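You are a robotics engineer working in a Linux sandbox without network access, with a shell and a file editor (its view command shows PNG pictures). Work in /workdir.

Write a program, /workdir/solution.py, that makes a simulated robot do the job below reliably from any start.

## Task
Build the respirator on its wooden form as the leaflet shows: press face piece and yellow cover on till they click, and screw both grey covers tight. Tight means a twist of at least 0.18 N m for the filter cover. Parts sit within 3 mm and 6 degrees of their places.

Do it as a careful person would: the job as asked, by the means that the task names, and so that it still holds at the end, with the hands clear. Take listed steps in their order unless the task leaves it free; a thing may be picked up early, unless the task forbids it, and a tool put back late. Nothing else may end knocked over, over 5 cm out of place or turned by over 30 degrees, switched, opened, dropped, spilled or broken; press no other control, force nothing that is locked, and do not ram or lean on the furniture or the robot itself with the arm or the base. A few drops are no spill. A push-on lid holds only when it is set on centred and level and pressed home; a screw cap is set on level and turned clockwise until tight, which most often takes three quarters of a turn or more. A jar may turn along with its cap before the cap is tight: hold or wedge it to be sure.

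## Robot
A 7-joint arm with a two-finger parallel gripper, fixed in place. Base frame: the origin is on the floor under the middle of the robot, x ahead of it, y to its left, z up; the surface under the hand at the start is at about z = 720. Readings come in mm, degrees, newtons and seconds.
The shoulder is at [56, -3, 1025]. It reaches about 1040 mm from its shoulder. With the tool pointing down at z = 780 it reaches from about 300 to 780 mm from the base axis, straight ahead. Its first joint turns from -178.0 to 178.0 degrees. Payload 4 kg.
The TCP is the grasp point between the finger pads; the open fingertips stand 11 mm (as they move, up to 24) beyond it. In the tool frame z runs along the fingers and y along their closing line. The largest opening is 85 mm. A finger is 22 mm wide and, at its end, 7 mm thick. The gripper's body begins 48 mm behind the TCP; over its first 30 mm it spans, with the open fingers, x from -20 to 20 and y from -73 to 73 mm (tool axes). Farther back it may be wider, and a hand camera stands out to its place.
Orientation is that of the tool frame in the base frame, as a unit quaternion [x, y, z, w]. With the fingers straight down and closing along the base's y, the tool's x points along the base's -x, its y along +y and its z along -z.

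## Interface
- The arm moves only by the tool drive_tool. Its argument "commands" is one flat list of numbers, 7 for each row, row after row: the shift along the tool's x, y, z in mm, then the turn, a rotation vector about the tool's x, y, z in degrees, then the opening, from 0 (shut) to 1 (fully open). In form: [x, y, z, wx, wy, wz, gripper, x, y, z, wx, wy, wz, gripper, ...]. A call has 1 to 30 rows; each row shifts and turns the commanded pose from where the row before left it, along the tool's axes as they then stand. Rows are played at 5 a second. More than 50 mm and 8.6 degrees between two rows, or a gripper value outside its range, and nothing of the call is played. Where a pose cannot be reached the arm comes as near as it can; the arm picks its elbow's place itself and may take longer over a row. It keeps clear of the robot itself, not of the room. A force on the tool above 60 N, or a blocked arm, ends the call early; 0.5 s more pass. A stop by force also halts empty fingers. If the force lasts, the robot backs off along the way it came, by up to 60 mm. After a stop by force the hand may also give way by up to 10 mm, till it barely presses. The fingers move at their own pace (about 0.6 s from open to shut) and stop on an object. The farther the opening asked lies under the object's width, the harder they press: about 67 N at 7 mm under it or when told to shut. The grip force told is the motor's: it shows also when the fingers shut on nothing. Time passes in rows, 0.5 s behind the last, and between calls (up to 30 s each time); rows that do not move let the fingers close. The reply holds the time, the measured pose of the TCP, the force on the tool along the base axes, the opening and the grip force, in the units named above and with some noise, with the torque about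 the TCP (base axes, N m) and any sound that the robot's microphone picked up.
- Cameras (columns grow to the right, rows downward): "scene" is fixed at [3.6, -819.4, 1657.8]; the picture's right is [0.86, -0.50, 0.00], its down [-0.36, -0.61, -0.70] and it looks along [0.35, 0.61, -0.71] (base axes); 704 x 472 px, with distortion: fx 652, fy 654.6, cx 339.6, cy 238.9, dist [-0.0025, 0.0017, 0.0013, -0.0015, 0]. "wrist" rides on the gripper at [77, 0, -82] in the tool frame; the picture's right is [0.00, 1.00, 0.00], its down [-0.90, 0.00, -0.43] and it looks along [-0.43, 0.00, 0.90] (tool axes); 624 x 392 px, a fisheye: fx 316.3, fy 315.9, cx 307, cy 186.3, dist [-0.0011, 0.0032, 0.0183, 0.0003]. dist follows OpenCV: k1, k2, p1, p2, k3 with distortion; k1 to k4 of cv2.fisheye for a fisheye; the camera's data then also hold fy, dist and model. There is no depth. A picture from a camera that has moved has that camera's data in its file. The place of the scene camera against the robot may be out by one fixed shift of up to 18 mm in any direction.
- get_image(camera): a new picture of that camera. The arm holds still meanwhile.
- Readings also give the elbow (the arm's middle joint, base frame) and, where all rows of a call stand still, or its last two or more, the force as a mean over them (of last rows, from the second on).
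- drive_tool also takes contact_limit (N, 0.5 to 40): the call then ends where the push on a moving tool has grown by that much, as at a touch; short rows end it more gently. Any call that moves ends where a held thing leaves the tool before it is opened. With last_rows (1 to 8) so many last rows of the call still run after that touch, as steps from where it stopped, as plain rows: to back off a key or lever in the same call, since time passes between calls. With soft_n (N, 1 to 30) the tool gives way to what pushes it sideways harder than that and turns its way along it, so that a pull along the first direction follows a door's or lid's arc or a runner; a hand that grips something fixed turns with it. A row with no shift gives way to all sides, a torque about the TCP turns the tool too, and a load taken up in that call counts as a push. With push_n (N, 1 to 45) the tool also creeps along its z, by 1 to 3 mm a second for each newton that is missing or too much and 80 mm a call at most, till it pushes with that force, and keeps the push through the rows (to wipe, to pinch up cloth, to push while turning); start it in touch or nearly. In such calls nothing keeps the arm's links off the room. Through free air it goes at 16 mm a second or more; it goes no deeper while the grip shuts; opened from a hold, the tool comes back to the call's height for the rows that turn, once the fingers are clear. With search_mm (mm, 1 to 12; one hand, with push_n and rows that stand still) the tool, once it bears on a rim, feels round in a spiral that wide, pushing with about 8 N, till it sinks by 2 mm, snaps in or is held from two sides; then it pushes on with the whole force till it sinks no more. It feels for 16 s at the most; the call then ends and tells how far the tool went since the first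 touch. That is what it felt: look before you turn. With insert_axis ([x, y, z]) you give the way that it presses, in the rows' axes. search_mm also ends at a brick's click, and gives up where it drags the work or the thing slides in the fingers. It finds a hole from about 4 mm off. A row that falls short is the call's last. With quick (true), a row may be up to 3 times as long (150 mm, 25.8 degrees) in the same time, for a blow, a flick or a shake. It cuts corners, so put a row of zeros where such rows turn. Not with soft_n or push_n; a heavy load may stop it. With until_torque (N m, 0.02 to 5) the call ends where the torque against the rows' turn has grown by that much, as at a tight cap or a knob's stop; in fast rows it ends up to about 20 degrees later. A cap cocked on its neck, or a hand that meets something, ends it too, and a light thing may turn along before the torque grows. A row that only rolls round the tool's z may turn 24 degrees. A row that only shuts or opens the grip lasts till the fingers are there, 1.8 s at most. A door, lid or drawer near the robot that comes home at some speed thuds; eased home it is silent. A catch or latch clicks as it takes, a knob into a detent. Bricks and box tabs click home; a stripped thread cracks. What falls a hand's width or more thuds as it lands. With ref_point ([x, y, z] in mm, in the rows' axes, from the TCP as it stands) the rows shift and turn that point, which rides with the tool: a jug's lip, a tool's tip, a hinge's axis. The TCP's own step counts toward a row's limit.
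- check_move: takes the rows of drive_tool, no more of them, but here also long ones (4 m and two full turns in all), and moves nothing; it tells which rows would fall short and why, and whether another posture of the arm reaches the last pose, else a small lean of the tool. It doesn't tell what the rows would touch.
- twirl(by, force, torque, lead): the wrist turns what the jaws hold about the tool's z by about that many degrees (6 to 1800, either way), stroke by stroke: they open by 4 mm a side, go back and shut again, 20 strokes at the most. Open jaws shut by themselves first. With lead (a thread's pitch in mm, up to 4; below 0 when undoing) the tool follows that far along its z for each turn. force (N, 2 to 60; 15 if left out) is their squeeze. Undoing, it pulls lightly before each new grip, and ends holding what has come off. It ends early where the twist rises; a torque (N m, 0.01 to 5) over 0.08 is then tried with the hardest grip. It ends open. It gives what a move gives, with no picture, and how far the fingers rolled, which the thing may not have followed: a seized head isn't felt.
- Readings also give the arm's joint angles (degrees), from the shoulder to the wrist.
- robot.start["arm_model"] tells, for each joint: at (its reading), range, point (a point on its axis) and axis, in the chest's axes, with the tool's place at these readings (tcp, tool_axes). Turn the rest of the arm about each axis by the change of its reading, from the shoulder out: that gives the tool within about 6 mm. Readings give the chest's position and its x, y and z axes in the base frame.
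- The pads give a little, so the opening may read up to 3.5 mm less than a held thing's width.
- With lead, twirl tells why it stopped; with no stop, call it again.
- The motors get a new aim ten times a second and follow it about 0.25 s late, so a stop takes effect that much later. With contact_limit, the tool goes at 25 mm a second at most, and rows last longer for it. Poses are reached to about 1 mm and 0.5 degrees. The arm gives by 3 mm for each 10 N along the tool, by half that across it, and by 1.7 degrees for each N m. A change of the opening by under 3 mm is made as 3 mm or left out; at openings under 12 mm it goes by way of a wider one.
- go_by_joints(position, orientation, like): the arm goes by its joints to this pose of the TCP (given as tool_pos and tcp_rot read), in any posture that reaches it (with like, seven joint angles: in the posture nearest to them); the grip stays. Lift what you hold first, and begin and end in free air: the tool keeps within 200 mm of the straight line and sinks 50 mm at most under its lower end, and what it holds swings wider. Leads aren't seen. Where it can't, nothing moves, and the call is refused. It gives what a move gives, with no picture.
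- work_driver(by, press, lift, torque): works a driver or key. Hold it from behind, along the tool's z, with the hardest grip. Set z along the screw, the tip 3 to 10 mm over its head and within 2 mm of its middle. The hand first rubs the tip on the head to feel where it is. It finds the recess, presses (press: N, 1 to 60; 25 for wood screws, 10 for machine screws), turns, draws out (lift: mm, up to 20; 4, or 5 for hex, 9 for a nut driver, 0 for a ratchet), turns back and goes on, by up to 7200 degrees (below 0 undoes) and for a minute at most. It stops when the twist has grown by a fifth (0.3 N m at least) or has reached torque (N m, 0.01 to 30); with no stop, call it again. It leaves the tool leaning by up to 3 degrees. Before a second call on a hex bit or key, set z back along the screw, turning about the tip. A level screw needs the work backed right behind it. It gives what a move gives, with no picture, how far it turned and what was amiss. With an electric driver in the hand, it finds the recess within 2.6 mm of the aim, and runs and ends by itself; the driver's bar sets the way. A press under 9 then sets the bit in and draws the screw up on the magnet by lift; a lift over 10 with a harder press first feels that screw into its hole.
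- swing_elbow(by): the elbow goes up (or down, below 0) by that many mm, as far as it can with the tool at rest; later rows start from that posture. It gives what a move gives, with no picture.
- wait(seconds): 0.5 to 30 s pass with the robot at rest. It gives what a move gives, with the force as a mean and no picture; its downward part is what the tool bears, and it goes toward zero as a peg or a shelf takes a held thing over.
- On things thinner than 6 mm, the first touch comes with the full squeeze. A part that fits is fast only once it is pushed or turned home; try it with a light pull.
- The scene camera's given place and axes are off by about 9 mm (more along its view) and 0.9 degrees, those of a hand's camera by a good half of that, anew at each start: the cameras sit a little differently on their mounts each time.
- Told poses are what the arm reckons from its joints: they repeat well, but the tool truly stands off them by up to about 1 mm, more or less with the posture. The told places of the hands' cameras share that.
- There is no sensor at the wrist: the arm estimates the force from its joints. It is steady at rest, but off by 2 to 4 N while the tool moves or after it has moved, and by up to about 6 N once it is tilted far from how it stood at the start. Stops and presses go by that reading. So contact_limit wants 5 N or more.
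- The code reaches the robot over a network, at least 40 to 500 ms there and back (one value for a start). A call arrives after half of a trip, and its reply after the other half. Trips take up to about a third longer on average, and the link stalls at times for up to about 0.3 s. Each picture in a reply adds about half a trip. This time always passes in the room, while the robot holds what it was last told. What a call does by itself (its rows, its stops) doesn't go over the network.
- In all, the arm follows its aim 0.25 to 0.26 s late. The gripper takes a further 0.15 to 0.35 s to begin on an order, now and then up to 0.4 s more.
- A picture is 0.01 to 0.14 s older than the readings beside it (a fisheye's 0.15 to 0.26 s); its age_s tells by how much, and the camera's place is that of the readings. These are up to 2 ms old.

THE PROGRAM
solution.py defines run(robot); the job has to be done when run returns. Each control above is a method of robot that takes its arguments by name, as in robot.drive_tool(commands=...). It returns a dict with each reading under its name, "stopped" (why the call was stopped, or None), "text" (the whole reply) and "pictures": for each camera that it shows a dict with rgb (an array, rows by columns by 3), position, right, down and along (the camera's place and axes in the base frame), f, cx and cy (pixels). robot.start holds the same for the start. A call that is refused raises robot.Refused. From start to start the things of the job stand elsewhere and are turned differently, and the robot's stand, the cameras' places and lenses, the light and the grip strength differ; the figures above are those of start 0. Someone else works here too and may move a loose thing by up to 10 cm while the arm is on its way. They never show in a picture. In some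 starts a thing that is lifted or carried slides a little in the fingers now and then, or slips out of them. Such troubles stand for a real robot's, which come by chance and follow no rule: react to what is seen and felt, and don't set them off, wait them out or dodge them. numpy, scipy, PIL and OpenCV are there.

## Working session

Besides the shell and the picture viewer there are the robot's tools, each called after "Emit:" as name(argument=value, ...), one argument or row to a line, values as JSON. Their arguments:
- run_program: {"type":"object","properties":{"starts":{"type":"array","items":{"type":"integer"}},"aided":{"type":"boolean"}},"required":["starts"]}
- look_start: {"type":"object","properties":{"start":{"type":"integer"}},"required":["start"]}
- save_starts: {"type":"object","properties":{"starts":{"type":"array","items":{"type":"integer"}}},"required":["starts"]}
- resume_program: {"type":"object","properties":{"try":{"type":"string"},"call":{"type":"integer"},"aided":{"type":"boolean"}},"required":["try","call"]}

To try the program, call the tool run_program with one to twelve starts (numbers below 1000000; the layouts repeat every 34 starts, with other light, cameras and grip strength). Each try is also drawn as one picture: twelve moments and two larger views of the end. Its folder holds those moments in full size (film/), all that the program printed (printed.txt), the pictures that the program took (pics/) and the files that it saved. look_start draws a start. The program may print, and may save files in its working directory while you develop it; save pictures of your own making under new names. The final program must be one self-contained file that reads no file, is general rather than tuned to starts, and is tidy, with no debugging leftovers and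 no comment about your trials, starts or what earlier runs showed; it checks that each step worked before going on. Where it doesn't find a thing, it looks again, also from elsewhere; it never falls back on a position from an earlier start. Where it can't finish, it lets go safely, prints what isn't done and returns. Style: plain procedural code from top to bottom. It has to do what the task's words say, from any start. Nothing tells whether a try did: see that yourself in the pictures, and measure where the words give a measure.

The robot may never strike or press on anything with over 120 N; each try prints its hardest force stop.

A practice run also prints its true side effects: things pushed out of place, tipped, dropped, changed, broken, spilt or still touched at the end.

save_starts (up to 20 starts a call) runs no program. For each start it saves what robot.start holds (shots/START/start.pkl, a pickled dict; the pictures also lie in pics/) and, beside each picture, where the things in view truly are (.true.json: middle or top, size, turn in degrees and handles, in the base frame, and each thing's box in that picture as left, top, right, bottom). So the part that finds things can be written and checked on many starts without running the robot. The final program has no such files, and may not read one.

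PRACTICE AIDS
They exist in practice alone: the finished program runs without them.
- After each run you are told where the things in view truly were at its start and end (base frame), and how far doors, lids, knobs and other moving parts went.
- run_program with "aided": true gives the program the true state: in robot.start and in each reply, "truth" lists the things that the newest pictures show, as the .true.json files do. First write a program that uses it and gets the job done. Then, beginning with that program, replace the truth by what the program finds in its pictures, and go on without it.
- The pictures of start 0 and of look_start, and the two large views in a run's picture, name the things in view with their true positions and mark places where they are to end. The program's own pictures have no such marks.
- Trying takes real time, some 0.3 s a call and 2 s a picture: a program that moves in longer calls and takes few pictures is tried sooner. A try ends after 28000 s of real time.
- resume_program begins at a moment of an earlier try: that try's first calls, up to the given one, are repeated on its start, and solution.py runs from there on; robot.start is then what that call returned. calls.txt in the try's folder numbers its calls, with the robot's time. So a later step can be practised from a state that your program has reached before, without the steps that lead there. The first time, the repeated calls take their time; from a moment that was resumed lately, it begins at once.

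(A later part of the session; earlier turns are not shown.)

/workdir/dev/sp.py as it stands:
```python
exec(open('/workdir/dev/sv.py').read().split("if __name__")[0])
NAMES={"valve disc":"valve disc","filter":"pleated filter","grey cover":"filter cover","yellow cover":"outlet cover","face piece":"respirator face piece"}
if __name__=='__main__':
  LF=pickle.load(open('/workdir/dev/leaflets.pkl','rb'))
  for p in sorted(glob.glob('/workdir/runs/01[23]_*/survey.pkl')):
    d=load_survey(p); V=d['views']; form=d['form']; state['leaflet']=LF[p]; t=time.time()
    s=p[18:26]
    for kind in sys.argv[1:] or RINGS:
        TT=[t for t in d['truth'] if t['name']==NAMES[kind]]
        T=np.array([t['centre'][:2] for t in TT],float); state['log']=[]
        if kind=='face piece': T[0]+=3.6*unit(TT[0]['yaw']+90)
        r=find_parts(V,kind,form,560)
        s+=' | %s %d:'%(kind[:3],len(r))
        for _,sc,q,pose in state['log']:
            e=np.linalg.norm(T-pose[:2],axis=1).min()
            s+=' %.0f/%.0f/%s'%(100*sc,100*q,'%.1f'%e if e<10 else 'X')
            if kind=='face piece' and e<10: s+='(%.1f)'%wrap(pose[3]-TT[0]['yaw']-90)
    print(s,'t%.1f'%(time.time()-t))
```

```bash
cd /workdir; cat src/p6_take.py
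```

```text
# ---------------------------------------------------------------- taking parts

def hand_balls(opening):
    """Balls that cover the hand: x, y, z in the tool frame, and radius."""
    tip, inner = tip_length(opening), opening / 2
    balls = [(0, 0, z, 46) for z in (-125, -165, -205, -250, -300)]
    balls += [(80, 0, -97, 26), (-45, 0, -110, 28), (0, 0, -76, 26)]
    for side in (-1, 1):
        balls += [(x, side * (inner + 3.5), tip - depth, 4.5) for x in (-7, 0, 7) for depth in (4, 13)]
        balls += [(0, side * (inner + 8), tip - 30, 13), (0, side * (inner + 13), tip - 52, 19),
                  (0, side * (inner / 2 + 32), -68, 21), (62, side * 24, -162, 27)]
    return np.array(balls)


def clearance(place, axes, opening, columns):
    """The least gap between the hand and the leaflet, a wall or some upright columns (x, y, top, radius)."""
    balls = hand_balls(opening)
    points = place + balls[:, :3] @ axes.T
    depth, aside, height = by_leaflet(points)
    off_face = np.maximum(-depth * np.cos(np.radians(LEAFLET_LEAN)), height - LEAFLET_TALL)
    flat = np.linalg.norm(points[:, None, :2] - columns[:, :2], axis=-1) - columns[:, 3]
    above = points[:, 2:] - columns[:, 2]
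    gaps = (np.hypot(flat.clip(0), above.clip(0)) + np.maximum(flat, above).clip(None, 0)).min(axis=1)
    return (np.min([gaps, np.hypot(off_face.clip(0), aside.clip(0)), from_ends(points)], axis=0) - balls[:, 3]).min()


def on_board(place, margin=0.0):
    return np.abs(by_form(np.array(place))).max() < BOARD_HALF + margin


def known_columns():
    """Columns for the board, the form with what is built on it, and the loose parts."""
    form = state["form"]
    shape = FACE_COLUMNS if state["built"] else FORM_COLUMNS
    shape = shape + [(ahead, left, BOARD_THICK, 15) for ahead in range(-72, 73, 18) for left in range(-72, 73, 18)]
    columns = [(*beside(form, ahead, left), TABLE + top, radius) for ahead, left, top, radius in shape]
    standing = [(kind, pose) for kind, poses in state["parts"].items() if kind in SOLIDS for pose in poses]
    standing += [(kind, home_pose(kind, socket)) for kind, socket in state["built"][1:]]
    columns += [(*pose[:2], pose[2] + top, outer) for kind, pose in standing for _, outer, _, top in SOLIDS[kind][0]]
    return columns


def obstacles(views, kind, pose):
    """The known columns, and more for all else that some pictures show on the table around a part."""
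    columns = known_columns()
    if views:
        middle = pose[:3] + 10 * pose_axes(pose)[:, 2]
        grid = plan_grid(middle, 100, 4, TABLE + 10)
        plans, _ = colour_plans(views, ["bright", "ribbed"], grid)
        own = (90 if kind == "face piece" else RINGS[kind][0][2] + 11) + 0.6 * (middle[2] - TABLE - 10)
        taken = (plans["bright"] + plans["ribbed"] > 0.5) & (np.linalg.norm(grid[..., :2] - middle[:2], axis=-1) > own)
        columns += [(x, y, TABLE + 36, 2) for x, y, _ in grid[taken] if not on_board([x, y], 8)]
    return np.array(columns)


def grip_place(kind, pose, heading, lean):
    """Where the TCP stands to hold an upright part."""
    _, tips, width, _ = GRIPS[kind]
    lowest = tips if kind == "face piece" else 4.5
    tips = max(tips, lowest + 11 * abs(np.sin(np.radians(lean))))
    return pose[:3] + tips * UP - tip_length(width) * tool_axes(heading, lean)[:, 2]


def plan_grip(kind, pose, columns):
    """The heading and lean at which the hand reaches an upright part with the most room around it."""
    turns = [180] if kind == "face piece" else range(-150, 151, 10)
    best = (-np.inf, None, None)
    for turn in turns:
        heading = turn + (pose[3] if kind == "face piece" else outward(pose))
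        for lean in (0, -6, 6, -12, 12, -18, 18, -24, -30, -36):
            place, axes = grip_place(kind, pose, heading, lean), tool_axes(heading, lean)
            cost = 0.025 * abs(wrap(heading - outward(pose))) + 5 * (lean != 0) + 0.15 * abs(lean)
            if 14 - cost > best[0] and reachable(place, axes) and reachable(place - 70 * axes[:, 2], axes):
                gap = min(clearance(place - back * axes[:, 2], axes, GRIPS[kind][0], columns) for back in (0, 25))
                best = max(best, (min(gap, 14) + 3 * min(gap - 4, 0) - cost, heading, lean))
    if best[1] is None:
        raise Unfinished(f"the {kind} is out of reach")
    return best[1:]


def travel(place, heading, lean, **options):
    """Go to a pose; near the leaflet or a wall, first draw back to where the hand is free to turn."""
    if abs(wrap(heading - state["heading"])) > 15 or np.linalg.norm(place - state["aim"]) > 40:
        for point, attitude in ((state["aim"], ()), (place, (heading, lean))):
            if np.linalg.norm(in_the_open(point) - point) > 3:
                check_free(move(in_the_open(point), *attitude, **options))
    return check_free(move(place, heading, lean, rest=1, **options))


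def check_free(reply):
    if reply["stopped"]:
        raise Setback(reply["stopped"].split(";")[0].split(": ")[-1])
    return reply


def back_off(distance):
    move(state["aim"] - distance * state["aim_axes"][:, 2], step=20)


def approach(kind, pose):
    """Come over a part until two pictures in a row show it at the same place; give that pose."""
    views, opening = [], GRIPS[kind][0]
    for _ in range(8):
        heading, lean = plan_grip(kind, pose, obstacles(views, kind, pose))
        place, down = grip_place(kind, pose, heading, lean), tool_axes(heading, lean)[:, 2]
        if np.linalg.norm(place[:2] - state["aim"][:2]) > 40:
            if state["aim"][2] < TABLE + 125:
                rise(TABLE + 125)
            above = np.array([*(place - 70 * down)[:2], max(TABLE + 125, place[2] + 70)])
            travel(above, heading, lean, opening=opening)
        travel(place - 70 * down, heading, lean, opening=opening)
        if views:
            move(place - 30 * down, rest=1)
        views, earlier = [look()], views
        found = [each for each in find_parts(views, kind, pose, 150) if not on_board(each)
                 and all(np.linalg.norm(each[:2] - other[:2]) > 10 for other in state["parts"][kind])]
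        if not found:
            raise Setback(f"the {kind} is not where it was seen")
        pose, before = min(found, key=lambda each: np.linalg.norm(each[:2] - pose[:2])), pose
        if np.linalg.norm(pose[:2] - before[:2]) < 3 and abs(wrap(pose[3] - before[3])) < 3:
            if earlier:
                return pose
        elif np.linalg.norm(pose[:2] - before[:2]) > 12 or earlier:
            views = []
            back_off(40)
    raise Setback(f"the {kind} does not come to rest")


def grip(kind, pose, place, heading, width, give=2.5):
    """Go down around a part, shut the fingers and note how it is held."""
    state.update(came=state["opening"], width=width, give=give)
    move(place - 28 * tool_axes(heading, state["lean"])[:, 2], heading)
    move(place, step=4, contact_limit=9)
    if np.linalg.norm(state["at"] - place) > 3:
        raise Setback(f"the fingers met something on the way down to the {kind}")
    move(opening=0, rest=4)
    hold(kind, pose)
    if not holding():
        raise Setback(f"the fingers did not shut on the {kind}")
    state["width"] = state["reply"]["grip_width"]


def hold(kind, pose):
    state["held"] = (kind, (pose[:3] - state["at"]) @ state["axes"], state["axes"].T @ pose_axes(pose))


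def holding():
    width = state["reply"]["grip_width"]
    return "held" in state and width > 1 and abs(width - state["width"]) < state["give"]


def held_pose():
    _, place, axes = state["held"]
    return as_pose(state["at"] + state["axes"] @ place, state["axes"] @ axes)


def upright_lean():
    """The lean of the hand at which the held part stands upright."""
    axes = state["held"][2]
    lean = bearing([-axes[2, 2], -axes[0, 2]])
    return lean if abs(lean) > 1.5 else 0.0


def check_hold(view):
    """See how the part sits in the fingers now; give how far it has moved in them."""
    kind, before = state["held"][0], held_pose()
    x, y, z = state["axes"].T
    tilt = np.array([0, 0, 0, 0, *y[:2]])
    freedom = [[*(4 * x), 0, 0, 0], [*(0.8 * y), 0, 0, 0]]
    if kind == "valve disc":
        before[3] = bearing(x)
        pose, quality = fit([view], "squeezed valve", before, freedom, reach=14)
    else:
        freedom += [[*(3 * z), 0, 0, 0], 4 * tilt] + (kind == "face piece") * [[0, 0, 0, 1.5, 0, 0]]
        pose, quality = fit([view], kind, before, freedom, reach=5)
        if quality < 0.62:
            tries = [fit([view], kind, before + angle * tilt, freedom, reach=28) for angle in range(-16, 17, 4)]
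            pose, quality = max(tries + [(pose, quality)], key=lambda each: each[1])
    if quality < 0.35:
        return np.inf
    pose[:3] -= state["axes"] @ GLARE[kind]
    hold(kind, pose)
    return max(np.linalg.norm(pose[:3] - before[:3]), np.linalg.norm(pose[4:] - before[4:]))


def carry(foot, turn=None, step=30.0, **options):
    """Bring the foot of the held part to a place, upright."""
    kind, place, _ = state["held"]
    heading, lean = state["heading"], upright_lean()
    if turn is not None:
        heading = turn + (wrap(heading - held_pose()[3]) if kind == "face piece" else 180)
    target = np.array(foot, float) - tool_axes(heading, lean) @ place
    reply = (move if turn is None else travel)(target, heading, lean, step=step, **options)
    if not holding():
        raise Setback(f"the {kind} slipped out of the fingers")
    return reply


def release(opening):
    """Open the fingers and draw them off the part."""
    state.pop("held")
    move(opening=opening, rest=3)
    back_off(35)


def free_spot(lean):
    """A bare spot on the table, and a heading at which the hand has room there at a given lean."""
    room, columns = state["room"], np.array(known_columns())
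    plain = state["held"][0] != "face piece" and abs(lean) <= 20 and abs(lean - upright_lean()) < 20
    needed = 62 if plain else 100
    cost = np.linalg.norm(room[:, :2] - state["at"][:2], axis=1) + 30 * (needed - room[:, 2]).clip(0)
    place, best = np.array([*room[cost.argmin(), :2], TABLE + 25]), (-np.inf, None)
    for turn in range(-120, 121, 20):
        axes = tool_axes(outward(place) + turn, lean)
        if reachable(place, axes) and reachable(place + 110 * UP, axes):
            gap = min(clearance(place + lift * UP, axes, 76, columns) for lift in (0, 110))
            best = max(best, (min(gap, 25) - 0.05 * abs(turn), outward(place) + turn))
    return place[:2], outward(place) if best[1] is None else best[1]


def set_down(lean):
    """Put the held part on a free spot, with the hand at a given lean; give its pose there."""
    kind, foot, axes = state["held"]
    hang = max(np.linalg.norm(foot), 45)
    for _ in range(3):
        place, heading = free_spot(lean)
        steep = max(abs(lean), abs(state["lean"])) > 25
        across = any(on_board(point, 70) for point in np.linspace(state["at"][:2], place, 30))
        height = TABLE + hang + (100 if across or steep else 35)
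        check_free(rise(max(height, state["aim"][2]), step=15))
        if steep and reachable(state["aim"], tool_axes(state["heading"])):
            travel(in_the_open(state["aim"]), state["heading"], 0)
        middle = tool_axes(heading, lean) @ (foot + 10 * axes[:, 2])
        travel(np.array([*(place - middle[:2]), height]), heading, 0 if steep else lean, step=30)
        check_free(move(lean=lean, rest=1))
        check_free(rise(TABLE + 50 - middle[2], step=20))
        rise(TABLE - middle[2], step=3, contact_limit=6)
        if not holding():
            raise Setback(f"the {kind} slipped out of the fingers")
        pose = held_pose()
        if np.linalg.norm(pose[4:]) > 8 or pose[2] < TABLE + 9:
            break
        state["room"][np.linalg.norm(state["room"][:, :2] - place, axis=1) < 80, 2] = 0
    release(state["came"])
    return np.array([*pose[:2], TABLE, pose[3], 0, 0])


def take(kind, pose):
    """Pick a part up with the hand upright; one that needs a leaning hand is first brought nearer."""
    for _ in range(4):
        pose = approach(kind, pose)
        heading = pose[3] + 180 if kind == "face piece" else state["heading"]
        grip(kind, pose, grip_place(kind, pose, heading, state["lean"]), heading, GRIPS[kind][2])
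        if abs(state["lean"]) < 1:
            return
        pose = set_down(upright_lean())
    raise Setback(f"the {kind} could not be taken with the hand upright")


# ---------------------------------------------------------------- setting a fallen part up again

def holds(kind, pose):
    """The ways to grip a part that lies anyhow.

    Each has a name, the point gripped, how far the fingertips may go beyond that point, the
    opening to come with and the width held.
    """
    axis = pose_axes(pose)[:, 2]
    opening, _, width, _ = GRIPS[kind]
    if kind == "face piece":
        cups = pose[:3] + np.array([[0, CUP_APART, 55], [0, -CUP_APART, 55]]) @ pose_axes(pose).T
        return [("along", cups[cups[:, 2].argmax()], (6, 3), 68, 48)]
    if kind != "valve disc":
        return [("across", pose[:3] + 12 * axis, (6, 3, 0, -3), opening, width)]
    if axis[2] > 0.64:
        return [("along", pose[:3] + 14 * axis, (6, 3), opening, width)]
    rim = pose[:3] + axis + 9.5 * (UP - axis[2] * axis) / np.linalg.norm([*axis[:2], 1e-6])
    edge = ("across", pose[:3] + axis, (6, 3), 34, 20)
    return [edge, ("pinch", rim, (3,), 18, 2.4)] if axis[2] > -0.8 else [edge]


def plan_turning(kind, axis, heading, lean):
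    """The lean at which to put down a part taken at a given one, and how far that leaves it from upright."""
    tilts = [bearing([top[2], top[:2] @ unit(heading)]) for top in ([axis, -axis] if kind == "filter" else [axis])]
    rests = (0, -118, 118) if kind == "valve disc" else (0, -90, 90, -180, 180)
    return min((10 * (rest != 0) + 8 * (abs(rest) > 90) + 0.3 * abs(tilt - rest - (end - lean)), end)
               for tilt in tilts for rest in rests for end in [np.clip(lean + tilt - rest, -55, 40)])


def plan_righting(kind, pose, columns, tried):
    """A grip on a part that lies anyhow, from which leaning the hand stands it up, or that gets it into the open.

    Gives the place of the TCP, heading and lean to take it, the lean to put it down, the
    opening to come with and the width held. Grips that were tried count less.
    """
    axis, best = pose_axes(pose)[:, 2], (-np.inf, None)
    for (way, point, depths, *sizes), turn, lean in product(holds(kind, pose), range(0, 360, 10), range(-55, 41, 5)):
        heading, reach = bearing(axis) + turn, tip_length(sizes[1])
        axes, wound = tool_axes(heading, lean), abs(wrap(heading - outward(point)))
        if way == "pinch":
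            cost, end = 20 + 60 * abs(unit(turn)[0]) + 0.2 * abs(lean), 0
        else:
            cost, end = plan_turning(kind, axis, heading, lean)
            tilt = bearing([axis[2], axis[:2] @ unit(heading)])
            cost += 60 * abs(axes[:, 1] @ axis) + (way == "along") * abs(lean + tilt)
        cost += 0.02 * wound + 20 * (wound > 160) + 0.04 * max(abs(lean), abs(end))
        for beyond in depths if 6 - cost > best[0] else ():
            place = point + (beyond - reach) * axes[:, 2]
            lowest = point[2] + beyond * axes[2, 2] - 11 * abs(axes[2, 0])
            if lowest > TABLE + 1.5 and reachable(place, axes) and reachable(place + 110 * UP, axes):
                gap = min(clearance(place - back * axes[:, 2], axes, sizes[0], columns) for back in (0, 25, 60))
                again = sum(np.linalg.norm(place - old) < 6 and abs(wrap(heading - was)) < 15 for old, was in tried)
                score = min(gap, 6) + 3 * min(gap - 1, 0) - cost - 0.8 * (depths[0] - beyond) - 12 * again
                if score > best[0]:
                    best = (score, (place, heading, lean, end, *sizes))
    if best[1] is None:
        raise Unfinished(f"the {kind} is out of reach")
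    return best[1]


def set_up(kind, pose, views, tried):
    """Take a part as it lies, turn it toward upright and put it on a free spot."""
    place, heading, lean, end, opening, width = plan_righting(kind, pose, obstacles(views, kind, pose), tried)
    tried.append((place, heading))
    hover = place - 60 * tool_axes(heading, lean)[:, 2]
    above = np.array([*hover[:2], max(hover[2], TABLE + 150)])
    rise(above[2])
    travel(in_the_open(above), heading, np.clip(lean, -25, 0), opening=opening)
    check_free(move(above, lean=lean))
    check_free(move(hover, step=20, rest=1))
    grip(kind, pose, place, heading, width, give=10 if kind == "face piece" else 3)
    set_down(end)


def straighten():
    """Rise clear of the work and set the hand upright."""
    place = np.array([*state["aim"][:2], max(state["aim"][2], TABLE + 150)])
    move(place)
    while not reachable(place, tool_axes(state["heading"])) and np.linalg.norm(place[:2] - state["shoulder"][:2]) > 500:
        place[:2] += 10 * unit(outward(place))
    move(in_the_open(place), lean=0)


def let_go(kind):
    """Leave the hand empty and clear: what it still holds is put on the table."""
    if holding():
        try:
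            set_down(np.clip(upright_lean(), -55, 40))
        except Setback as trouble:
            print(f"While putting the {kind} down: {trouble}.")
    if state.pop("held", None) or state["opening"] < GRIPS[kind][3]:
        move(opening=max(GRIPS[kind][3], state["reply"]["grip_width"] + 8), rest=3)
    place = state["at"].copy()
    back_off(35)
    straighten()
    move(opening=85)
    return place


def recover(kind):
    """Find a part that has gone astray and get it to stand on the bare table; give its pose there."""
    tried = []
    for _ in range(10):
        pose, views = locate(kind, let_go(kind))
        stands = np.linalg.norm(pose[4:]) < 9 and abs(pose[2] - TABLE) < 4
        if stands and not on_board(pose, 80 if kind == "face piece" else 36):
            return np.array([*pose[:2], TABLE, pose[3], 0, 0])
        try:
            set_up(kind, pose, views, tried)
        except Setback as trouble:
            print(f"While setting the {kind} up: {trouble}.")
    raise Unfinished(f"a fallen {kind} could not be set up again")
```

```bash
cd /workdir; cat runs/046_start84/log.txt | grep -v "   fit" | cut -c1-220 | sed -n 1,200p
```

```text
  27.1 calibrate [[ 515. -145. 720. 0. 0. 0.]] -> [{},{},{},{},{}]
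  49.2 find_leaflet [[[{},{},{}],[{},{},{}]]] -> [699.4 -68. 720. 359. 223.7]
  53.9 parts {'face piece': 1, 'valve disc': 3, 'filter': 2, 'grey cover': 2, 'yellow cover': 1} [265.2 540.1 565. ]
  62.8 plan_grip [face piece,[468. 117.2 720. 149.4 0. 0. ],arr] -> [329.42,0]
  69.4    found face piece [13] [467.9 117.5 149.6] truth [[470.0, 116.0]]
  69.4 plan_grip [face piece,[467.9 117.5 720. 149.6 0. 0. ],arr] -> [329.61,0]
  73.0    found face piece [14] [467.9 117.3 149.6] truth [[470.0, 116.0]]
  73.0 approach [face piece,[468. 117.2 720. 149.4 0. 0. ]] -> [467.9 117.3 720. 149.6 0. 0. ]
  79.9 grip [face piece,[467.9 117.3 720. 149.6 0. 0. ],[467.9 117.3 794.5],329.60,43.30] -> None
  79.9    width face piece 43.7 47.9
  89.7    held truth [510.0, -150.0, 813.0] 0 [781.0, 845.0] believed [ 512.3 -151.   782.1   -0.2   -0.5   -0.2]
  89.7 check_hold [{}] -> 1.48
  94.8    probe face piece -0.20 -0.10 [ 0.4 -0.1] [2.0, -0.5, 1.2]
  98.8    reply [ 511.9 -149.8  813.7] F [0.6, 0.5, 1.7] Tz 0.03 w 43.7 | in row 16: the force on the tool changed by as much as was asked | None []
  98.8    touch face piece 5.3
 103.9    probe face piece 0.10 -0.00 [0.6 0.4] [-0.1, -0.6, 0.7]
 107.4    reply [ 511.4 -149.9  814.5] F [-0.8, 1.7, 1.3] Tz 0.02 w 43.7 | in row 14: the force on the tool changed by as much as was asked | None []
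 107.4    touch face piece 6.1
 112.4    probe face piece -0.40 0.10 [ 0.7 -0. ] [0.8, -1.3, 0.3]
 116.2    reply [ 512.1 -150.2  813.7] F [0.1, -1.2, 3.1] Tz 0.07 w 43.7 | in row 15: the force on the tool changed by as much as was asked | None []
 116.2    touch face piece 5.3
 121.4    probe face piece 0.00 0.00 [ 0.5 -0. ] [0.5, 0.7, 1.9]
 125.4    reply [ 511.9 -149.5  813.6] F [0.6, -1.6, 2.4] Tz 0.05 w 43.7 | in row 16: the force on the tool changed by as much as was asked | None []
 125.4    touch face piece 5.2
 125.4 lower [face piece,None] -> False
 125.4 free_spot [0.00] -> [[ 550.4 -410.2],140.07]
 136.8    reply [ 551.3 -409.4  799.4] F [1.7, 1.8, -0.1] Tz 0.03 w 43.7 | in row 15: the force on the tool changed by as much as was asked | None []
 136.8    touch face piece -9.0
 140.0 set_down [0.00] -> [ 551.6 -410.2 720. -39.4 0. 0. ]
 157.2 suspects [[{},{},{}],face piece,[ 550.4 -408.6 834.4],260] -> [[ 550.4 -408.6 712. 320. 0. 0. ],[ 310.4 -516.6 748. 10. 0. 0. ],[ 310.4 -596.6 748. 350. 0. 0. ],[ 310.4 -344.6 748. 350. 0. 0. ],[ 302.4 -428.6 748.
 172.5 how_it_lies [[{},{},{}],cup,[ 576.7 -372.9 720. ]] -> [[ 579.7 -374.9 721. 0. 0. 0. ],1.96]
 172.5 how_it_lies [[{},{},{}],cup,[ 520.1 -440.3 720. ]] -> [[ 523.1 -443.3 721. 0. 0. 0. ],1.97]
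 172.5 EXAMINE face piece 20 guess [ 550.4 -408.6  712. ] got (array([ 550.8, -408.6,  751.8]), 'tilt 0') truth ([548.0, -407.0, 751.0], 0)
 172.5 recover [face piece] -> [ 551. -408.8 720. -39.8 0. 0. ]
 185.7 plan_grip [face piece,[ 551. -408.8 720. -39.8 0. 0. ],arr] -> [140.24,0]
 189.5    found face piece [23] [ 550.6 -408.7  320.4] truth [[548.0, -407.0]]
 189.5 plan_grip [face piece,[ 550.6 -408.7 720. 320.4 0. 0. ],arr] -> [500.44,0]
 193.2    found face piece [24] [ 550.5 -409.   320.5] truth [[548.0, -407.0]]
 193.2 approach [face piece,[ 551. -408.8 720. -39.8 0. 0. ]] -> [ 550.5 -409. 720. 320.5 0. 0. ]
 199.9 grip [face piece,[ 550.5 -409. 720. 320.5 0. 0. ],[ 550.5 -409. 794.5],500.45,43.30] -> None
 199.9    width face piece 43.3 47.5
 206.8    held truth [509.0, -149.0, 813.0] 0 [782.0, 845.0] believed [ 512.2 -149.2  782.2    0.3    0.2    0.3]
 206.8 check_hold [{}] -> 0.69
 211.9    probe face piece -0.10 0.20 [-0.2  0.4] [-0.7, 1.0, 0.4]
 216.0    reply [ 512.6 -150.1  811.5] F [0.0, 0.9, 3.2] Tz -0.01 w 43.7 | in row 16: the force on the tool changed by as much as was asked | None []
 216.0    touch face piece 2.0
 221.1    probe face piece -0.50 0.60 [-0.3 -0.1] [0.6, -2.0, 0.6]
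 225.2    reply [ 512.4 -150.3  811.4] F [0.7, 1.6, 1.9] Tz 0.01 w 43.7 | in row 16: the force on the tool changed by as much as was asked | None []
 225.2    touch face piece 1.9
 230.5    probe face piece -0.10 0.30 [-0.4  0.1] [0.9, 0.1, 2.7]
 234.8    reply [ 512.6 -150.5  811.6] F [-1.5, -0.5, 3.2] Tz 0.04 w 43.7 | in row 17: the force on the tool changed by as much as was asked | None []
 234.8    touch face piece 2.1
 240.1    probe face piece -0.30 -0.20 [-0.4 -0. ] [1.4, 0.5, 1.8]
 244.3    reply [ 512.7 -149.8  811.6] F [-0.6, -1.1, 3.8] Tz -0.02 w 43.7 | in row 17: the force on the tool changed by as much as was asked | None []
 244.3    touch face piece 2.1
 244.3 lower [face piece,None] -> False
 244.3 free_spot [0.00] -> [[625.4 14.8],181.48]
 255.4    reply [626.2  15.  797.4] F [0.0, -0.8, 3.6] Tz 0.11 w 43.7 | in row 15: the force on the tool changed by as much as was asked | None []
 255.4    touch face piece -12.2
 258.9 set_down [0.00] -> [625.6 14.5 720. 1.6 0. 0. ]
 276.3 suspects [[{},{},{}],face piece,[626.3 15.5 832.5],260] -> [[626.3 15.5 712. 0. 0. 0. ]]
 291.6 how_it_lies [[{},{},{}],cup,[624.3 57.5 720. ]] -> [[625.3 59.5 721. 0. 0. 0. ],1.91]
 291.6 how_it_lies [[{},{},{}],cup,[624.3 -30.5 720. ]] -> [[627.3 -29.5 721. 0. 0. 0. ],1.97]
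 291.6 EXAMINE face piece 30 guess [626.3  15.5 712. ] got (array([626.4,  14.9, 751.6]), 'tilt 0') truth ([623.0, 15.0, 751.0], 0)
 291.6 recover [face piece] -> [626.5 14.9 720. 1.6 0. 0. ]
 303.6 plan_grip [face piece,[626.5 14.9 720. 1.6 0. 0. ],arr] -> [181.58,0]
 308.5    found face piece [33] [626.3  14.1   1.7] truth [[623.0, 15.0]]
 308.5 plan_grip [face piece,[626.3 14.1 720. 1.7 0. 0. ],arr] -> [181.66,0]
 312.7    found face piece [34] [626.4  14.3   1.7] truth [[623.0, 15.0]]
 312.7 approach [face piece,[626.5 14.9 720. 1.6 0. 0. ]] -> [626.4 14.3 720. 1.7 0. 0. ]
 319.2 grip [face piece,[626.4 14.3 720. 1.7 0. 0. ],[626.4 14.3 794.5],181.72,43.30] -> None
 319.2    width face piece 43.7 47.6
 325.4    held truth [508.0, -150.0, 813.0] 0 [782.0, 844.0] believed [ 511.7 -150.3  781.6   -0.1   -0.     0.1]
 325.4 check_hold [{}] -> 0.41
 330.5    probe face piece 0.10 -0.00 [-0.1  0.1] [-0.2, 0.7, 1.1]
 334.7 lower [face piece,None] -> True
 337.7    reply [ 512.8 -150.2  808.9] F [-2.7, 0.2, 20.8] Tz 0.13 w 43.7 |  | None []
 340.6    reply [ 512.9 -150.3  808.7] F [-5.6, 1.3, 30.7] Tz 0.14 w 43.7 |  | None []
 343.6    reply [ 512.1 -150.3  807.5] F [-12.4, 2.4, 44.1] Tz 0.08 w 43.7 |  | snap []
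 347.0 press [] -> True
 354.8 inspect [face piece,None] -> [[ 512.6 -150.7 733.2 -0. 0.1 0.2],True]
 354.8    placed truth [509.0, -150.0, 764.0] 0 [733.0, 795.0]
 354.8 build [face piece,None] -> None
 359.2 plan_grip [valve disc,[ 644.6 -187.2 720. 0. 0. 0. ],arr] -> [162.22,0]
 362.4    found valve disc [38] [ 644.  -187.8    0. ] truth [[644.0, -188.0]]
 362.4 plan_grip [valve disc,[ 644. -187.8 720. 0. 0. 0. ],arr] -> [162.15,0]
 365.4    found valve disc [39] [ 643.8 -187.7    0. ] truth [[644.0, -188.0]]
 365.4 approach [valve disc,[ 644.6 -187.2 720. 0. 0. 0. ]] -> [ 643.8 -187.7 720. 0. 0. 0. ]
 371.5 grip [valve disc,[ 643.8 -187.7 720. 0. 0. 0. ],[ 643.8 -187.7 753.7],162.15,7] -> None
 371.5    width valve disc 6.6 46.7
 375.9    held truth [513.0, -107.0, 831.0] 0 [822.0, 840.0] believed [ 512.9 -106.5  822.1   17.8   -0.1   -0.2]
 375.9 check_hold [{}] -> 1.02
 381.7    probe valve disc 0.10 -0.50 [0.2 0.1] [0.1, -1.5, 3.4]
 383.3 lower [valve disc,0] -> True
 390.9 inspect [valve disc,0] -> [[ 512.9 -106.8 780.8 0. 0.6 1.1],True]
 390.9    placed truth [512.0, -106.0, 788.0] 0 [779.0, 797.0]
 390.9 build [valve disc,0] -> None
 395.1 plan_grip [valve disc,[427.1 -36.7 720. 0. 0. 0. ],arr] -> [124.27,0]
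 398.3    found valve disc [43] [426.8 -35.8   0. ] truth [[427.0, -36.0], [512.0, -106.0]]
 398.3 plan_grip [valve disc,[426.8 -35.8 720. 0. 0. 0. ],arr] -> [124.39,0]
 401.4    found valve disc [44] [426.5 -36.2   0. ] truth [[427.0, -36.0], [512.0, -106.0]]
 401.4 approach [valve disc,[427.1 -36.7 720. 0. 0. 0. ]] -> [426.5 -36.2 720. 0. 0. 0. ]
 407.4 grip [valve disc,[426.5 -36.2 720. 0. 0. 0. ],[426.5 -36.2 753.7],124.39,7] -> None
 407.4    width valve disc 6.2 46.7
 411.9    held truth [512.0, -196.0, 830.0] 0 [821.0, 840.0] believed [ 512.6 -195.4  821.5   55.5    0.1   -0.3]
 411.9 check_hold [{}] -> 0.98
 417.8    probe valve disc -0.60 0.70 [0.3 0.2] [-0.7, -1.0, 2.3]
 419.8    reply [ 511.1 -194.2  812.8] F [-0.4, -0.2, 2.0] Tz 0.09 w 6.2 | in row 4: the force on the tool changed by as much as was asked | None []
 419.8    touch valve disc -0.1
 419.8 lower [valve disc,1] -> True
 427.8 inspect [valve disc,1] -> [[ 511.9 -194.7 780.8 0.1 -0.6 2.1],True]
 427.8    placed truth [511.0, -194.0, 788.0] 0 [779.0, 797.0]
 427.8 build [valve disc,1] -> None
 432.2 plan_grip [valve disc,[ 520.3 -298.9 720. 0. 0. 0. ],arr] -> [146.98,0]
 435.6    found valve disc [48] [ 519.4 -300.5    0. ] truth [[511.0, -194.0], [519.0, -301.0]]
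 435.6 plan_grip [valve disc,[ 519.4 -300.5 720. 0. 0. 0. ],arr] -> [126.79,0]
 439.1    found valve disc [49] [ 519.4 -300.3    0. ] truth [[511.0, -194.0], [519.0, -301.0]]
 439.1 approach [valve disc,[ 520.3 -298.9 720. 0. 0. 0. ]] -> [ 519.4 -300.3 720. 0. 0. 0. ]
 445.1 grip [valve disc,[ 519.4 -300.3 720. 0. 0. 0. ],[ 519.4 -300.3 753.7],126.79,7] -> None
 445.1    width valve disc 6.6 47.0
 449.7    held truth [461.0, -150.0, 831.0] 0 [822.0, 840.0] believed [ 460.6 -150.   821.6   53.1    0.2   -0.2]
 449.7 check_hold [{}] -> 1.17
 455.6    probe valve disc -0.50 0.80 [0.4 0.1] [1.8, -0.4, 1.8]
 457.3    reply [ 459.3 -149.7  812.1] F [0.4, -0.2, 3.9] Tz 0.14 w 6.2 | in row 4: the force on the tool changed by as much as was asked | None []
 457.3    touch valve disc -0.5
 457.3 lower [valve disc,2] -> True
 465.0 inspect [valve disc,2] -> [[ 460.6 -150.2 781. 0. -0.4 1.4],True]
 465.0    placed truth [460.0, -150.0, 788.0] 0 [779.0, 797.0]
 465.0 build [valve disc,2] -> None
 469.2 plan_grip [filter,[ 361.4 -190.3 720. 0. 0. 0. ],arr] -> [147.70,0]
 472.2    found filter [53] [ 361.3 -192.     0. ] truth [[361.0, -192.0]]
 472.2 plan_grip [filter,[ 361.3 -192. 720. 0. 0. 0. ],arr] -> [147.45,0]
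 475.1    found filter [54] [ 361.6 -192.5    0. ] truth [[361.0, -192.0]]
 475.1 approach [filter,[ 361.4 -190.3 720. 0. 0. 0. ]] -> [ 361.6 -192.5 720. 0. 0. 0. ]
 481.1 grip [filter,[ 361.6 -192.5 720. 0. 0. 0. ],[ 361.6 -192.5 754.9],147.45,47.30] -> None
 481.1    width filter 47.6 47.9
 485.5    held truth [511.0, -106.0, 833.0] 0 [822.0, 845.0] believed [ 512.2 -106.2  822.1   32.3    0.4   -0.3]
 485.5 check_hold [{}] -> 0.96
 490.9    probe filter 0.10 -0.00 [0.2 0.1] [-0.4, -1.2, 3.2]
 493.5    reply [ 513.4 -106.   818.3] F [0.8, 0.3, 1.8] Tz 0.09 w 47.6 | in row 7: the force on the tool changed by as much as was asked | None []
 493.5    touch filter 0.5
 493.5 lower [filter,0] -> True
 500.7 inspect [filter,0] -> [[ 513.2 -106.7 784.1 0. 0.1 0. ],True]
 500.7    placed truth [512.0, -106.0, 794.0] 0 [783.0, 805.0]
 500.7 build [filter,0] -> None
 504.9 plan_grip [filter,[ 406.6 -422.7 720. 0. 0. 0. ],arr] -> [129.32,0]
 508.8    found filter [58] [ 406.3 -424.2    0. ] truth [[406.0, -424.0]]
 508.8 plan_grip [filter,[ 406.3 -424.2 720. 0. 0. 0. ],arr] -> [129.20,0]
 511.9    found filter [59] [ 405.9 -424.6    0. ] truth [[406.0, -424.0]]
 511.9 approach [filter,[ 406.6 -422.7 720. 0. 0. 0. ]] -> [ 405.9 -424.6 720. 0. 0. 0. ]
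 517.9 grip [filter,[ 405.9 -424.6 720. 0. 0. 0. ],[ 405.9 -424.6 754.9],129.20,47.30] -> None
 517.9    width filter 48.0 47.3
 525.2    held truth [512.0, -194.0, 833.0] 0 [822.0, 844.0] believed [ 511.9 -194.1  821.9   50.6    0.    -0.2]
 525.2 check_hold [{}] -> 0.65
 530.7    probe filter 0.20 0.10 [ 0.1 -0. ] [-0.1, -1.4, 0.6]
 533.0    reply [ 511.8 -193.8  818.4] F [0.9, 0.1, 3.2] Tz 0.07 w 48.0 | in row 7: the force on the tool changed by as much as was asked | None []
 533.0    touch filter 0.3
 533.0 lower [filter,1] -> True
 540.4 inspect [filter,1] -> [[ 512.6 -194.2 784. 0.1 1. 0.2],True]
 540.4    placed truth [512.0, -194.0, 794.0] 0 [783.0, 805.0]
 540.4 build [filter,1] -> None
 544.6 plan_grip [grey cover,[ 610.1 -290.1 720. 0. 0. 0. ],arr] -> [152.17,0]
 548.0    found grey cover [63] [ 609.9 -290.7    0. ] truth [[610.0, -290.0]]
 548.0 plan_grip [grey cover,[ 609.9 -290.7 720. 0. 0. 0. ],arr] -> [152.12,0]
 550.9    found grey cover [64] [ 609.7 -290.4    0. ] truth [[610.0, -290.0]]
 550.9 approach [grey cover,[ 610.1 -290.1 720. 0. 0. 0. ]] -> [ 609.7 -290.4 720. 0. 0. 0. ]
 556.7 grip [grey cover,[ 609.7 -290.4 720. 0. 0. 0. ],[ 609.7 -290.4 744.9],152.12,59.30] -> None
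 556.7    width grey cover 59.3 47.7
 564.1    held truth [512.0, -107.0, 834.0] 0 [822.0, 846.0] believed [ 512.1 -106.8  822.2   27.8   -0.1   -0.1]
 564.1 check_hold [{}] -> 0.75
 569.5    probe grey cover 0.00 -0.30 [ 0.1 -0.3] [0.3, -2.8, 2.3]
 571.3    reply [ 512.  -106.1  815.5] F [1.8, -1.7, 2.0] Tz 0.06 w 59.3 | in row 3: the force on the tool changed by as much as was asked | None []
 571.3    touch grey cover -0.3
 571.3 lower [grey cover,0] -> True
 633.5    reply [ 512.2 -106.5  810.3] F [0.0, -1.5, 1.7] Tz 0.04 w 73.7 | t at the wrist rose to the torque asked for | None ['fingers rolled: 721.0']
 633.5 twirl [900] -> 721.00
 636.6    reply [ 512.2 -106.2  810.4] F [1.0, -0.2, 4.4] Tz 0.38 w 58.9 |  | None []
 640.0 screw [0] -> True
 647.2 inspect [grey cover,0] -> [[ 513.7 -106.9 785.8 0. -0.8 -1.3],True]
 647.2    placed truth [512.0, -106.0, 796.0] 0 [784.0, 808.0]
 647.2 build [grey cover,0] -> None
 651.6 plan_grip [grey cover,[ 335. -291.6 720. 0. 0. 0. ],arr] -> [133.29,0]
 655.1    found grey cover [68] [ 335.  -293.5    0. ] truth [[335.0, -293.0]]
 655.1 plan_grip [grey cover,[ 335. -293.5 720. 0. 0. 0. ],arr] -> [133.11,0]
 658.0    found grey cover [69] [ 335.  -293.3    0. ] truth [[335.0, -293.0]]
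 658.0 approach [grey cover,[ 335. -291.6 720. 0. 0. 0. ]] -> [ 335. -293.3 720. 0. 0. 0. ]
 663.9 grip [grey cover,[ 335. -293.3 720. 0. 0. 0. ],[ 335. -293.3 744.9],133.11,59.30] -> None
 663.9    width grey cover 59.3 47.2
 671.2    held truth [512.0, -195.0, 833.0] 0 [822.0, 845.0] believed [ 513.  -194.7  821.7   46.7    0.    -0.4]
 671.2 check_hold [{}] -> 0.49
 676.9    probe grey cover -0.10 0.10 [-0.1 -0.1] [0.0, -1.4, 3.1]
 678.2    reply [ 511.8 -194.4  815.6] F [-0.3, -1.4, 2.7] Tz 0.11 w 59.3 | in row 3: the force on the tool changed by as much as was asked | None []
 678.2    touch grey cover 0.0
 678.2 lower [grey cover,1] -> True
 740.4    reply [ 511.6 -194.8  811.2] F [1.1, 1.0, 0.7] Tz -0.03 w 73.7 | t at the wrist rose to the torque asked for | None ['fingers rolled: 706.0']
 740.4 twirl [900] -> 706.00
 745.6    reply [ 511.6 -194.9  811.4] F [1.1, -0.8, 3.1] Tz 0.53 w 58.9 |  | None []
 748.8 screw [1] -> True
 756.0 inspect [grey cover,1] -> [[ 512.9 -194.8 785.3 0.1 0.4 -0.6],True]
 756.0    placed truth [512.0, -194.0, 796.0] 0 [784.0, 808.0]
```

```bash
cd /workdir; cat dev/P dev/L; grep -h "touch face" runs/04[456]_*/log.txt | awk '{print $NF}' | tr '\n' ' '; echo; grep -h "touch valve" runs/04[456]_*/log.txt | awk '{print $NF}' | tr '\n' ' '; echo; grep -h "touch filter" runs/04[456]_*/log.txt | awk '{print $NF}' | tr '\n' ' '; echo;  grep -h "touch grey" runs/04[456]_*/log.txt | awk '{print $NF}' | tr '\n' ' '; echo; grep -h "touch yellow" runs/04[456]_*/log.txt | awk '{print $NF}' | tr '\n' ' '
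```

```text
#!/bin/bash
cd /workdir; grep -l "| pop\|crack" runs/$1_*/log.txt; for d in runs/$1_*; do echo -n "${d:9}: "; grep -h "probe\|touch\|lower " $d/log.txt | awk '/probe/{printf "."} /touch/{if($NF>1) printf "t%s ",$NF} /lower/{printf "%s%s ",substr($3,2,1),($NF=="True")?"":"FALSE"}'; echo " exam $(grep -c EXAMINE $d/log.txt) none $(grep -c 'got None' $d/log.txt)"; done; date
#!/bin/bash
grep -vE "   fit|found|plan_grip|held truth|suspects|free_spot|how_it_lies| approach.*->| build.*None| grip .*None|changed by as much" $1 | sed -E 's/ +/ /g; s/array//g' | cut -c1-${2:-200}
10.0 -0.9 -1.0 -0.6 -0.8 -0.5 -0.9 -13.5 0.2 -0.6 -0.9 -13.4 -0.6 0.4 -0.7 -0.9 -0.7 0.6 5.3 6.1 5.3 5.2 -9.0 2.0 1.9 2.1 2.1 -12.2 -0.9 
-59.7 1.7 -0.2 -0.3 -0.6 -0.3 -0.3 -0.3 -0.3 -0.3 -60.1 -0.3 -0.6 -0.5 -0.1 -60.0 1.9 -0.0 -0.3 -46.7 -49.4 -0.1 -0.2 1.3 1.9 -0.2 1.4 -0.6 2.0 -0.1 -0.1 -0.0 -0.6 -0.1 -0.7 -0.3 -0.4 1.3 -59.6 -59.3 1.4 -0.3 -0.1 -0.5 -0.2 
0.6 0.1 0.1 0.4 0.5 -0.1 -0.0 -0.2 -0.0 -62.6 -63.0 -0.1 -0.1 0.1 0.3 -0.0 0.3 0.1 0.3 0.4 0.9 -63.4 1.3 0.0 0.4 0.0 0.4 -62.9 0.3 0.3 0.2 0.3 0.5 0.3 0.1 0.2 
-71.2 -0.2 -70.6 -0.0 -0.1 -0.1 0.2 -0.3 -0.3 -73.8 -0.1 -0.4 -0.1 -0.4 -0.3 -70.3 0.0 -0.0 -70.5 0.2 0.1 0.3 -0.0 0.1 0.0 -0.1 -0.1 -0.3 -0.3 0.1 0.0 -70.6 0.1 0.2 -0.3 0.0 -70.9 0.0 
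0.2 -0.4 -60.3 0.0 0.0 -0.0 0.0 -60.5 -0.2 3.0 -63.6 0.0 -0.1 0.4 0.0 0.3 -0.2 0.2 -0.4 -59.3 0.0 0.1 
```

```bash
cd /workdir; cat runs/046_start84/log.txt | cut -c1-220 | awk '$1>755' | head -60; cat dev/t10.py; cat dev/base.py | head -40
```

```text
 756.0    fit grey cover view [71, 72] d [ 0.5 -0.2  1.   0.   0.4 -0.6] q 0.77
 756.0 inspect [grey cover,1] -> [[ 512.9 -194.8 785.3 0.1 0.4 -0.6],True]
 756.0    placed truth [512.0, -194.0, 796.0] 0 [784.0, 808.0]
 756.0 build [grey cover,1] -> None
 760.5 plan_grip [yellow cover,[ 435.6 -337.6 720. 0. 0. 0. ],arr] -> [138.02,0]
 763.9    found yellow cover [73] [ 434.9 -339.7    0. ] truth [[435.0, -339.0]]
 763.9 plan_grip [yellow cover,[ 434.9 -339.7 720. 0. 0. 0. ],arr] -> [147.79,0]
 767.0    found yellow cover [74] [ 435.6 -339.5    0. ] truth [[435.0, -339.0]]
 767.0 approach [yellow cover,[ 435.6 -337.6 720. 0. 0. 0. ]] -> [ 435.6 -339.5 720. 0. 0. 0. ]
 773.0 grip [yellow cover,[ 435.6 -339.5 720. 0. 0. 0. ],[ 435.6 -339.5 749.8],147.79,37.90] -> None
 773.0    width yellow cover 37.8 47.6
 779.9    held truth [460.0, -150.0, 841.0] 0 [830.0, 852.0] believed [ 460.5 -149.9  822.    31.8   -0.1   -0.2]
 779.9    fit yellow cover view [75] d [-5.2 -0.3 -1.2  0.   0.   2.3] q 0.51
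 779.9    fit yellow cover view [75] d [ 3.2 -0.9  0.4  0.  -0.  -3.2] q 0.62
 779.9    fit yellow cover view [75] d [-0.5 -0.8  8.6  0.  -0.  -5.7] q 0.67
 779.9    fit yellow cover view [75] d [ 0.3 -0.9  9.   0.  -0.  -5.9] q 0.62
 779.9    fit yellow cover view [75] d [ 0.8 -0.9  9.3  0.  -0.  -4. ] q 0.75
 779.9    fit yellow cover view [75] d [ 0.8 -0.8  9.2  0.  -0.  -0. ] q 0.75
 779.9    fit yellow cover view [75] d [-2.4 -0.6  2.   0.   0.   0.4] q 0.64
 779.9    fit yellow cover view [75] d [-2.6 -0.4  6.4  0.   0.   0.1] q 0.42
 779.9    fit yellow cover view [75] d [-3.1 -0.1  6.   0.   0.   0.5] q 0.53
 779.9    fit yellow cover view [75] d [-5.1  0.2  4.8  0.   0.   0.5] q 0.54
 779.9 check_hold [{}] -> 7.93
 779.9 free_spot [0.00] -> [[485.4 19.8],182.64]
 790.9    reply [485.5  19.9 743. ] F [0.5, 0.5, 3.8] Tz 0.2 w 37.8 | in row 16: the force on the tool changed by as much as was asked | None []
 790.9    touch yellow cover -59.3
 794.2 set_down [0.00] -> [485.5 19.1 720. 34.5 0. 0. ]
 812.0 suspects [[{},{},{}],yellow cover,[485.4 21.1 778.5],260] -> [[485.4 18.6 712. 0. 0. 0. ]]
 825.3 how_it_lies [[{},{},{}],yellow cover,[485.4 18.6 712. 0. 0. 0. ]] -> [[485.8 19.2 721. 0. -2. -2.2],1.10]
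 825.3 EXAMINE yellow cover 80 guess [485.4  18.6 712. ] got (array([485.4,  19.6, 732. ]), 'tilt 3') truth ([484.0, 20.0, 731.0], 0)
 825.3 recover [yellow cover] -> [485.8 19.2 720. 0. 0. 0. ]
 834.2 plan_grip [yellow cover,[485.8 19.2 720. 0. 0. 0. ],arr] -> [182.56,0]
 837.4    found yellow cover [83] [485.2  19.3   0. ] truth [[484.0, 20.0]]
 837.4 plan_grip [yellow cover,[485.2 19.3 720. 0. 0. 0. ],arr] -> [182.58,0]
 840.2    found yellow cover [84] truth [[484.0, 20.0]]
 840.2 approach [yellow cover,[485.8 19.2 720. 0. 0. 0. ]] RAISES Setback('the yellow cover is not where it was seen')
 858.2 suspects [[{},{},{}],yellow cover,[485.1 18.8 779.5],260] -> [[485.1 18.8 712. 0. 0. 0. ]]
 871.6 how_it_lies [[{},{},{}],yellow cover,[485.1 18.8 712. 0. 0. 0. ]] -> [[485.1 19.8 721. 0. 0. 0. ],1.13]
 871.6 EXAMINE yellow cover 89 guess [485.1  18.8 712. ] got (array([485.1,  19.8, 732. ]), 'tilt 0') truth ([484.0, 20.0, 731.0], 0)
 871.6 recover [yellow cover] -> [485.1 19.8 720. 0. 0. 0. ]
 880.3 plan_grip [yellow cover,[485.1 19.8 720. 0. 0. 0. ],arr] -> [182.64,0]
 883.6    found yellow cover [92] [484.8  19.2   0. ] truth [[484.0, 20.0]]
 883.6 plan_grip [yellow cover,[484.8 19.2 720. 0. 0. 0. ],arr] -> [182.56,0]
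 886.5    found yellow cover [93] [485.1  19.    0. ] truth [[484.0, 20.0]]
 886.5 approach [yellow cover,[485.1 19.8 720. 0. 0. 0. ]] -> [485.1 19. 720. 0. 0. 0. ]
 892.4 grip [yellow cover,[485.1 19. 720. 0. 0. 0. ],[485.1 19. 749.8],182.56,37.90] -> None
 892.4    width yellow cover 37.8 47.7
 898.9    held truth [460.0, -151.0, 833.0] 0 [822.0, 844.0] believed [ 460.1 -150.7  822.    -2.2   -0.    -0. ]
 898.9    fit yellow cover view [94] d [ 1.3 -0.9  1.5  0.  -0.   0.1] q 0.75
 898.9 check_hold [{}] -> 0.95
 904.7    probe yellow cover 0.10 -0.00 [ 0.3 -0.2] [0.8, -0.9, 2.5]
 906.7    reply [ 459.8 -149.9  810.6] F [-0.7, 0.6, 2.8] Tz 0.05 w 37.8 | in row 5: the force on the tool changed by as much as was asked | None []
 906.7    touch yellow cover 0.0
 906.7 lower [yellow cover,2] -> True
 909.7    reply [ 460.3 -150.3  810.3] F [-4.2, 1.0, 23.1] Tz 0.06 w 37.8 |  | None []
 912.6    reply [ 459.9 -150.3  809.4] F [-6.7, 2.5, 34.4] Tz 0.1 w 37.8 |  | snap []
 916.0 press [] -> True
 924.0    fit yellow cover view [95, 96] d [ 0.1 -0.1  0.7  0.   0.1 -0.1] q 0.84
 924.0 inspect [yellow cover,2] -> [[ 460.5 -150.7 779.7 0. 0.1 -0.1],True]
 924.0    placed truth [460.0, -150.0, 790.0] 0 [779.0, 801.0]
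exec(open('/workdir/dev/ov.py').read())
ims=[]
for n in map(int,sys.argv[2].split(',')):
    v=V(sys.argv[1],n); print(n,v['hand'][0],[(t['name'],t['centre'],t['tilt']) for t in v['truth'] if 'filter cover' in t['name']])
    im=(np.clip(v['rgb'],0,1)**0.7*255).astype(np.uint8)[:,:,::-1].copy(); im=cv2.resize(im,(468,294),interpolation=cv2.INTER_AREA); cv2.putText(im,str(n),(4,16),0,0.6,(0,0,255),2); ims.append(im)
while len(ims)%3: ims.append(0*ims[0])
cv2.imwrite('dev/t.png',np.vstack([np.hstack(ims[i:i+3]) for i in range(0,len(ims),3)]))
import numpy as np, cv2, pickle
from scipy.spatial.transform import Rotation as Rot
S={}
def note(r):
    S['r']=r; S['p']=np.array(r['tool_pos'],float); S['R']=Rot.from_quat(r['tcp_rot']).as_matrix()
    return r
def down(yaw,pitch=0):
    # yaw: heading of the camera's view (tool -x); pitch leans the fingers toward that heading
    return Rot.from_euler('z',yaw,degrees=True).as_matrix()@Rot.from_euler('y',-pitch,degrees=True).as_matrix()@np.diag([-1.,1,-1])
def rows_to(p0,R0,p,R,g,step=45,turn=8):
    rv=Rot.from_matrix(R0.T@R).as_rotvec()
    n=int(max(1,np.ceil(np.linalg.norm(p-p0)/step),np.ceil(np.degrees(np.linalg.norm(rv))/turn)))
    out=[];Rc=R0
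    for i in range(n):
        out.append(list(Rc.T@(p-p0)/n)+list(np.degrees(rv)/n)+[g]); Rc=Rc@Rot.from_rotvec(rv/n).as_matrix()
    return out
def go(p,R=None,g=None,step=45,turn=8,**k):
    if R is None: R=S['R']
    if g is not None: S['g']=g
    rows=rows_to(S['p'],S['R'],np.array(p,float),R,S['g'],step,turn)
    for i in range(0,len(rows),30):
        r=note(S['robot'].drive_tool(commands=[float(x) for row in rows[i:i+30] for x in row],**k))
        if r['stopped']: break
    return r
def brief(tag=''):
    r=S['r'];print(tag,'|',r['text'].replace('\n','; ').split('elbow')[0], '|', r['stopped'])
def snap(name,cam='wrist'):
    r=dict(S['robot'].get_image(camera=cam))
    r['p']=S['p'];r['R']=S['R']
    pickle.dump(r,open(f'{name}.pkl','wb'))
    return r
def init(robot):
    S['robot']=robot; note(robot.start); S['g']=1.0
def campose(target,dist,yaw,elev):
    R=down(yaw,90-elev-25.5)
    along=R@np.array([-0.43,0,0.9]); along/=np.linalg.norm(along)
    return np.array(target)-dist*along-R@np.array([77,0,-82.]),R
def jump(p,R,like=None):
    p=np.array(p,float)
    az=np.degrees(np.arctan2(p[1],p[0]-60))
```

```bash
cd /workdir; cat dev/ov.py; python3 dev/t10.py 046_start84 74,75,80,83,84,93
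```

```text
exec(open('/workdir/dev/sp.py').read().split("if __name__=='__main__':\n  LF")[0])
def old_view(f,w=85):
    d=pickle.load(open(f,'rb'))
    state['at']=np.array(d['p']); state['axes']=np.array(d['R']); state['reply']={'grip_width':w}
    return make_view(d['pictures']['wrist'])
def overlay(v,items,scale=3,crop=None,gain=1.0):
    im=(np.clip(v['rgb']*gain,0,1)**0.7*255).astype(np.uint8)[:,:,::-1]
    im=cv2.resize(im,None,fx=scale,fy=scale,interpolation=cv2.INTER_CUBIC); allp=[]
    for kind,pose in items:
        e=find_edges(v,kind,pose,0.5,1.25); m=misfit(e,pose)
        px=project(v,pose[:3]+e['points']@pose_axes(pose).T); allp.append(px)
        for p,w,mm,s in zip(px,e['weight'],m,e['seen']):
            c=(0,255,0) if w>0.3 and abs(mm)<0.9 else (0,0,255) if s else (255,0,0)
            cv2.circle(im,tuple(np.rint((p+0.5)*scale-0.5).astype(int).tolist()),1,c,-1)
    if crop is None:
        a=np.concatenate(allp); crop=[*np.maximum(a.min(0)-25,0),*(a.max(0)+25)]
    c=(np.array(crop)*scale).astype(int)
    return im[c[1]:c[3],c[0]:c[2]]
def V(run,n):
    d=pickle.load(open(glob.glob(f'/workdir/runs/{run}/v{n:03d}.pkl')[0],'rb'))
    state.update({k:v for k,v in d['st'].items() if v is not None}); state['face']=d['st']['face']
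    state['at'],state['axes'],w=d['hand']; state['reply']={'grip_width':w}
    v=make_view(d['pic']); v['truth']=d['truth']; v['n']=n; return v
74 [ 434.7 -339.9  779.6] [('filter cover', [512.0, -106.0, 796.0], 0), ('filter cover', [512.0, -194.0, 796.0], 0)]
75 [ 460.1 -150.   851.7] [('filter cover', [512.0, -106.0, 796.0], 0), ('filter cover', [512.0, -194.0, 796.0], 0)]
80 [461.2  56.  845. ] [('filter cover', [512.0, -106.0, 796.0], 0), ('filter cover', [512.0, -194.0, 796.0], 0)]
83 [486.2  19.1 819.2] [('filter cover', [512.0, -106.0, 796.0], 0), ('filter cover', [512.0, -194.0, 796.0], 0)]
84 [485.1  18.8 779.5] [('filter cover', [512.0, -106.0, 796.0], 0), ('filter cover', [512.0, -194.0, 796.0], 0)]
93 [484.5  19.3 779.9] [('filter cover', [512.0, -106.0, 796.0], 0), ('filter cover', [512.0, -194.0, 796.0], 0)]
```

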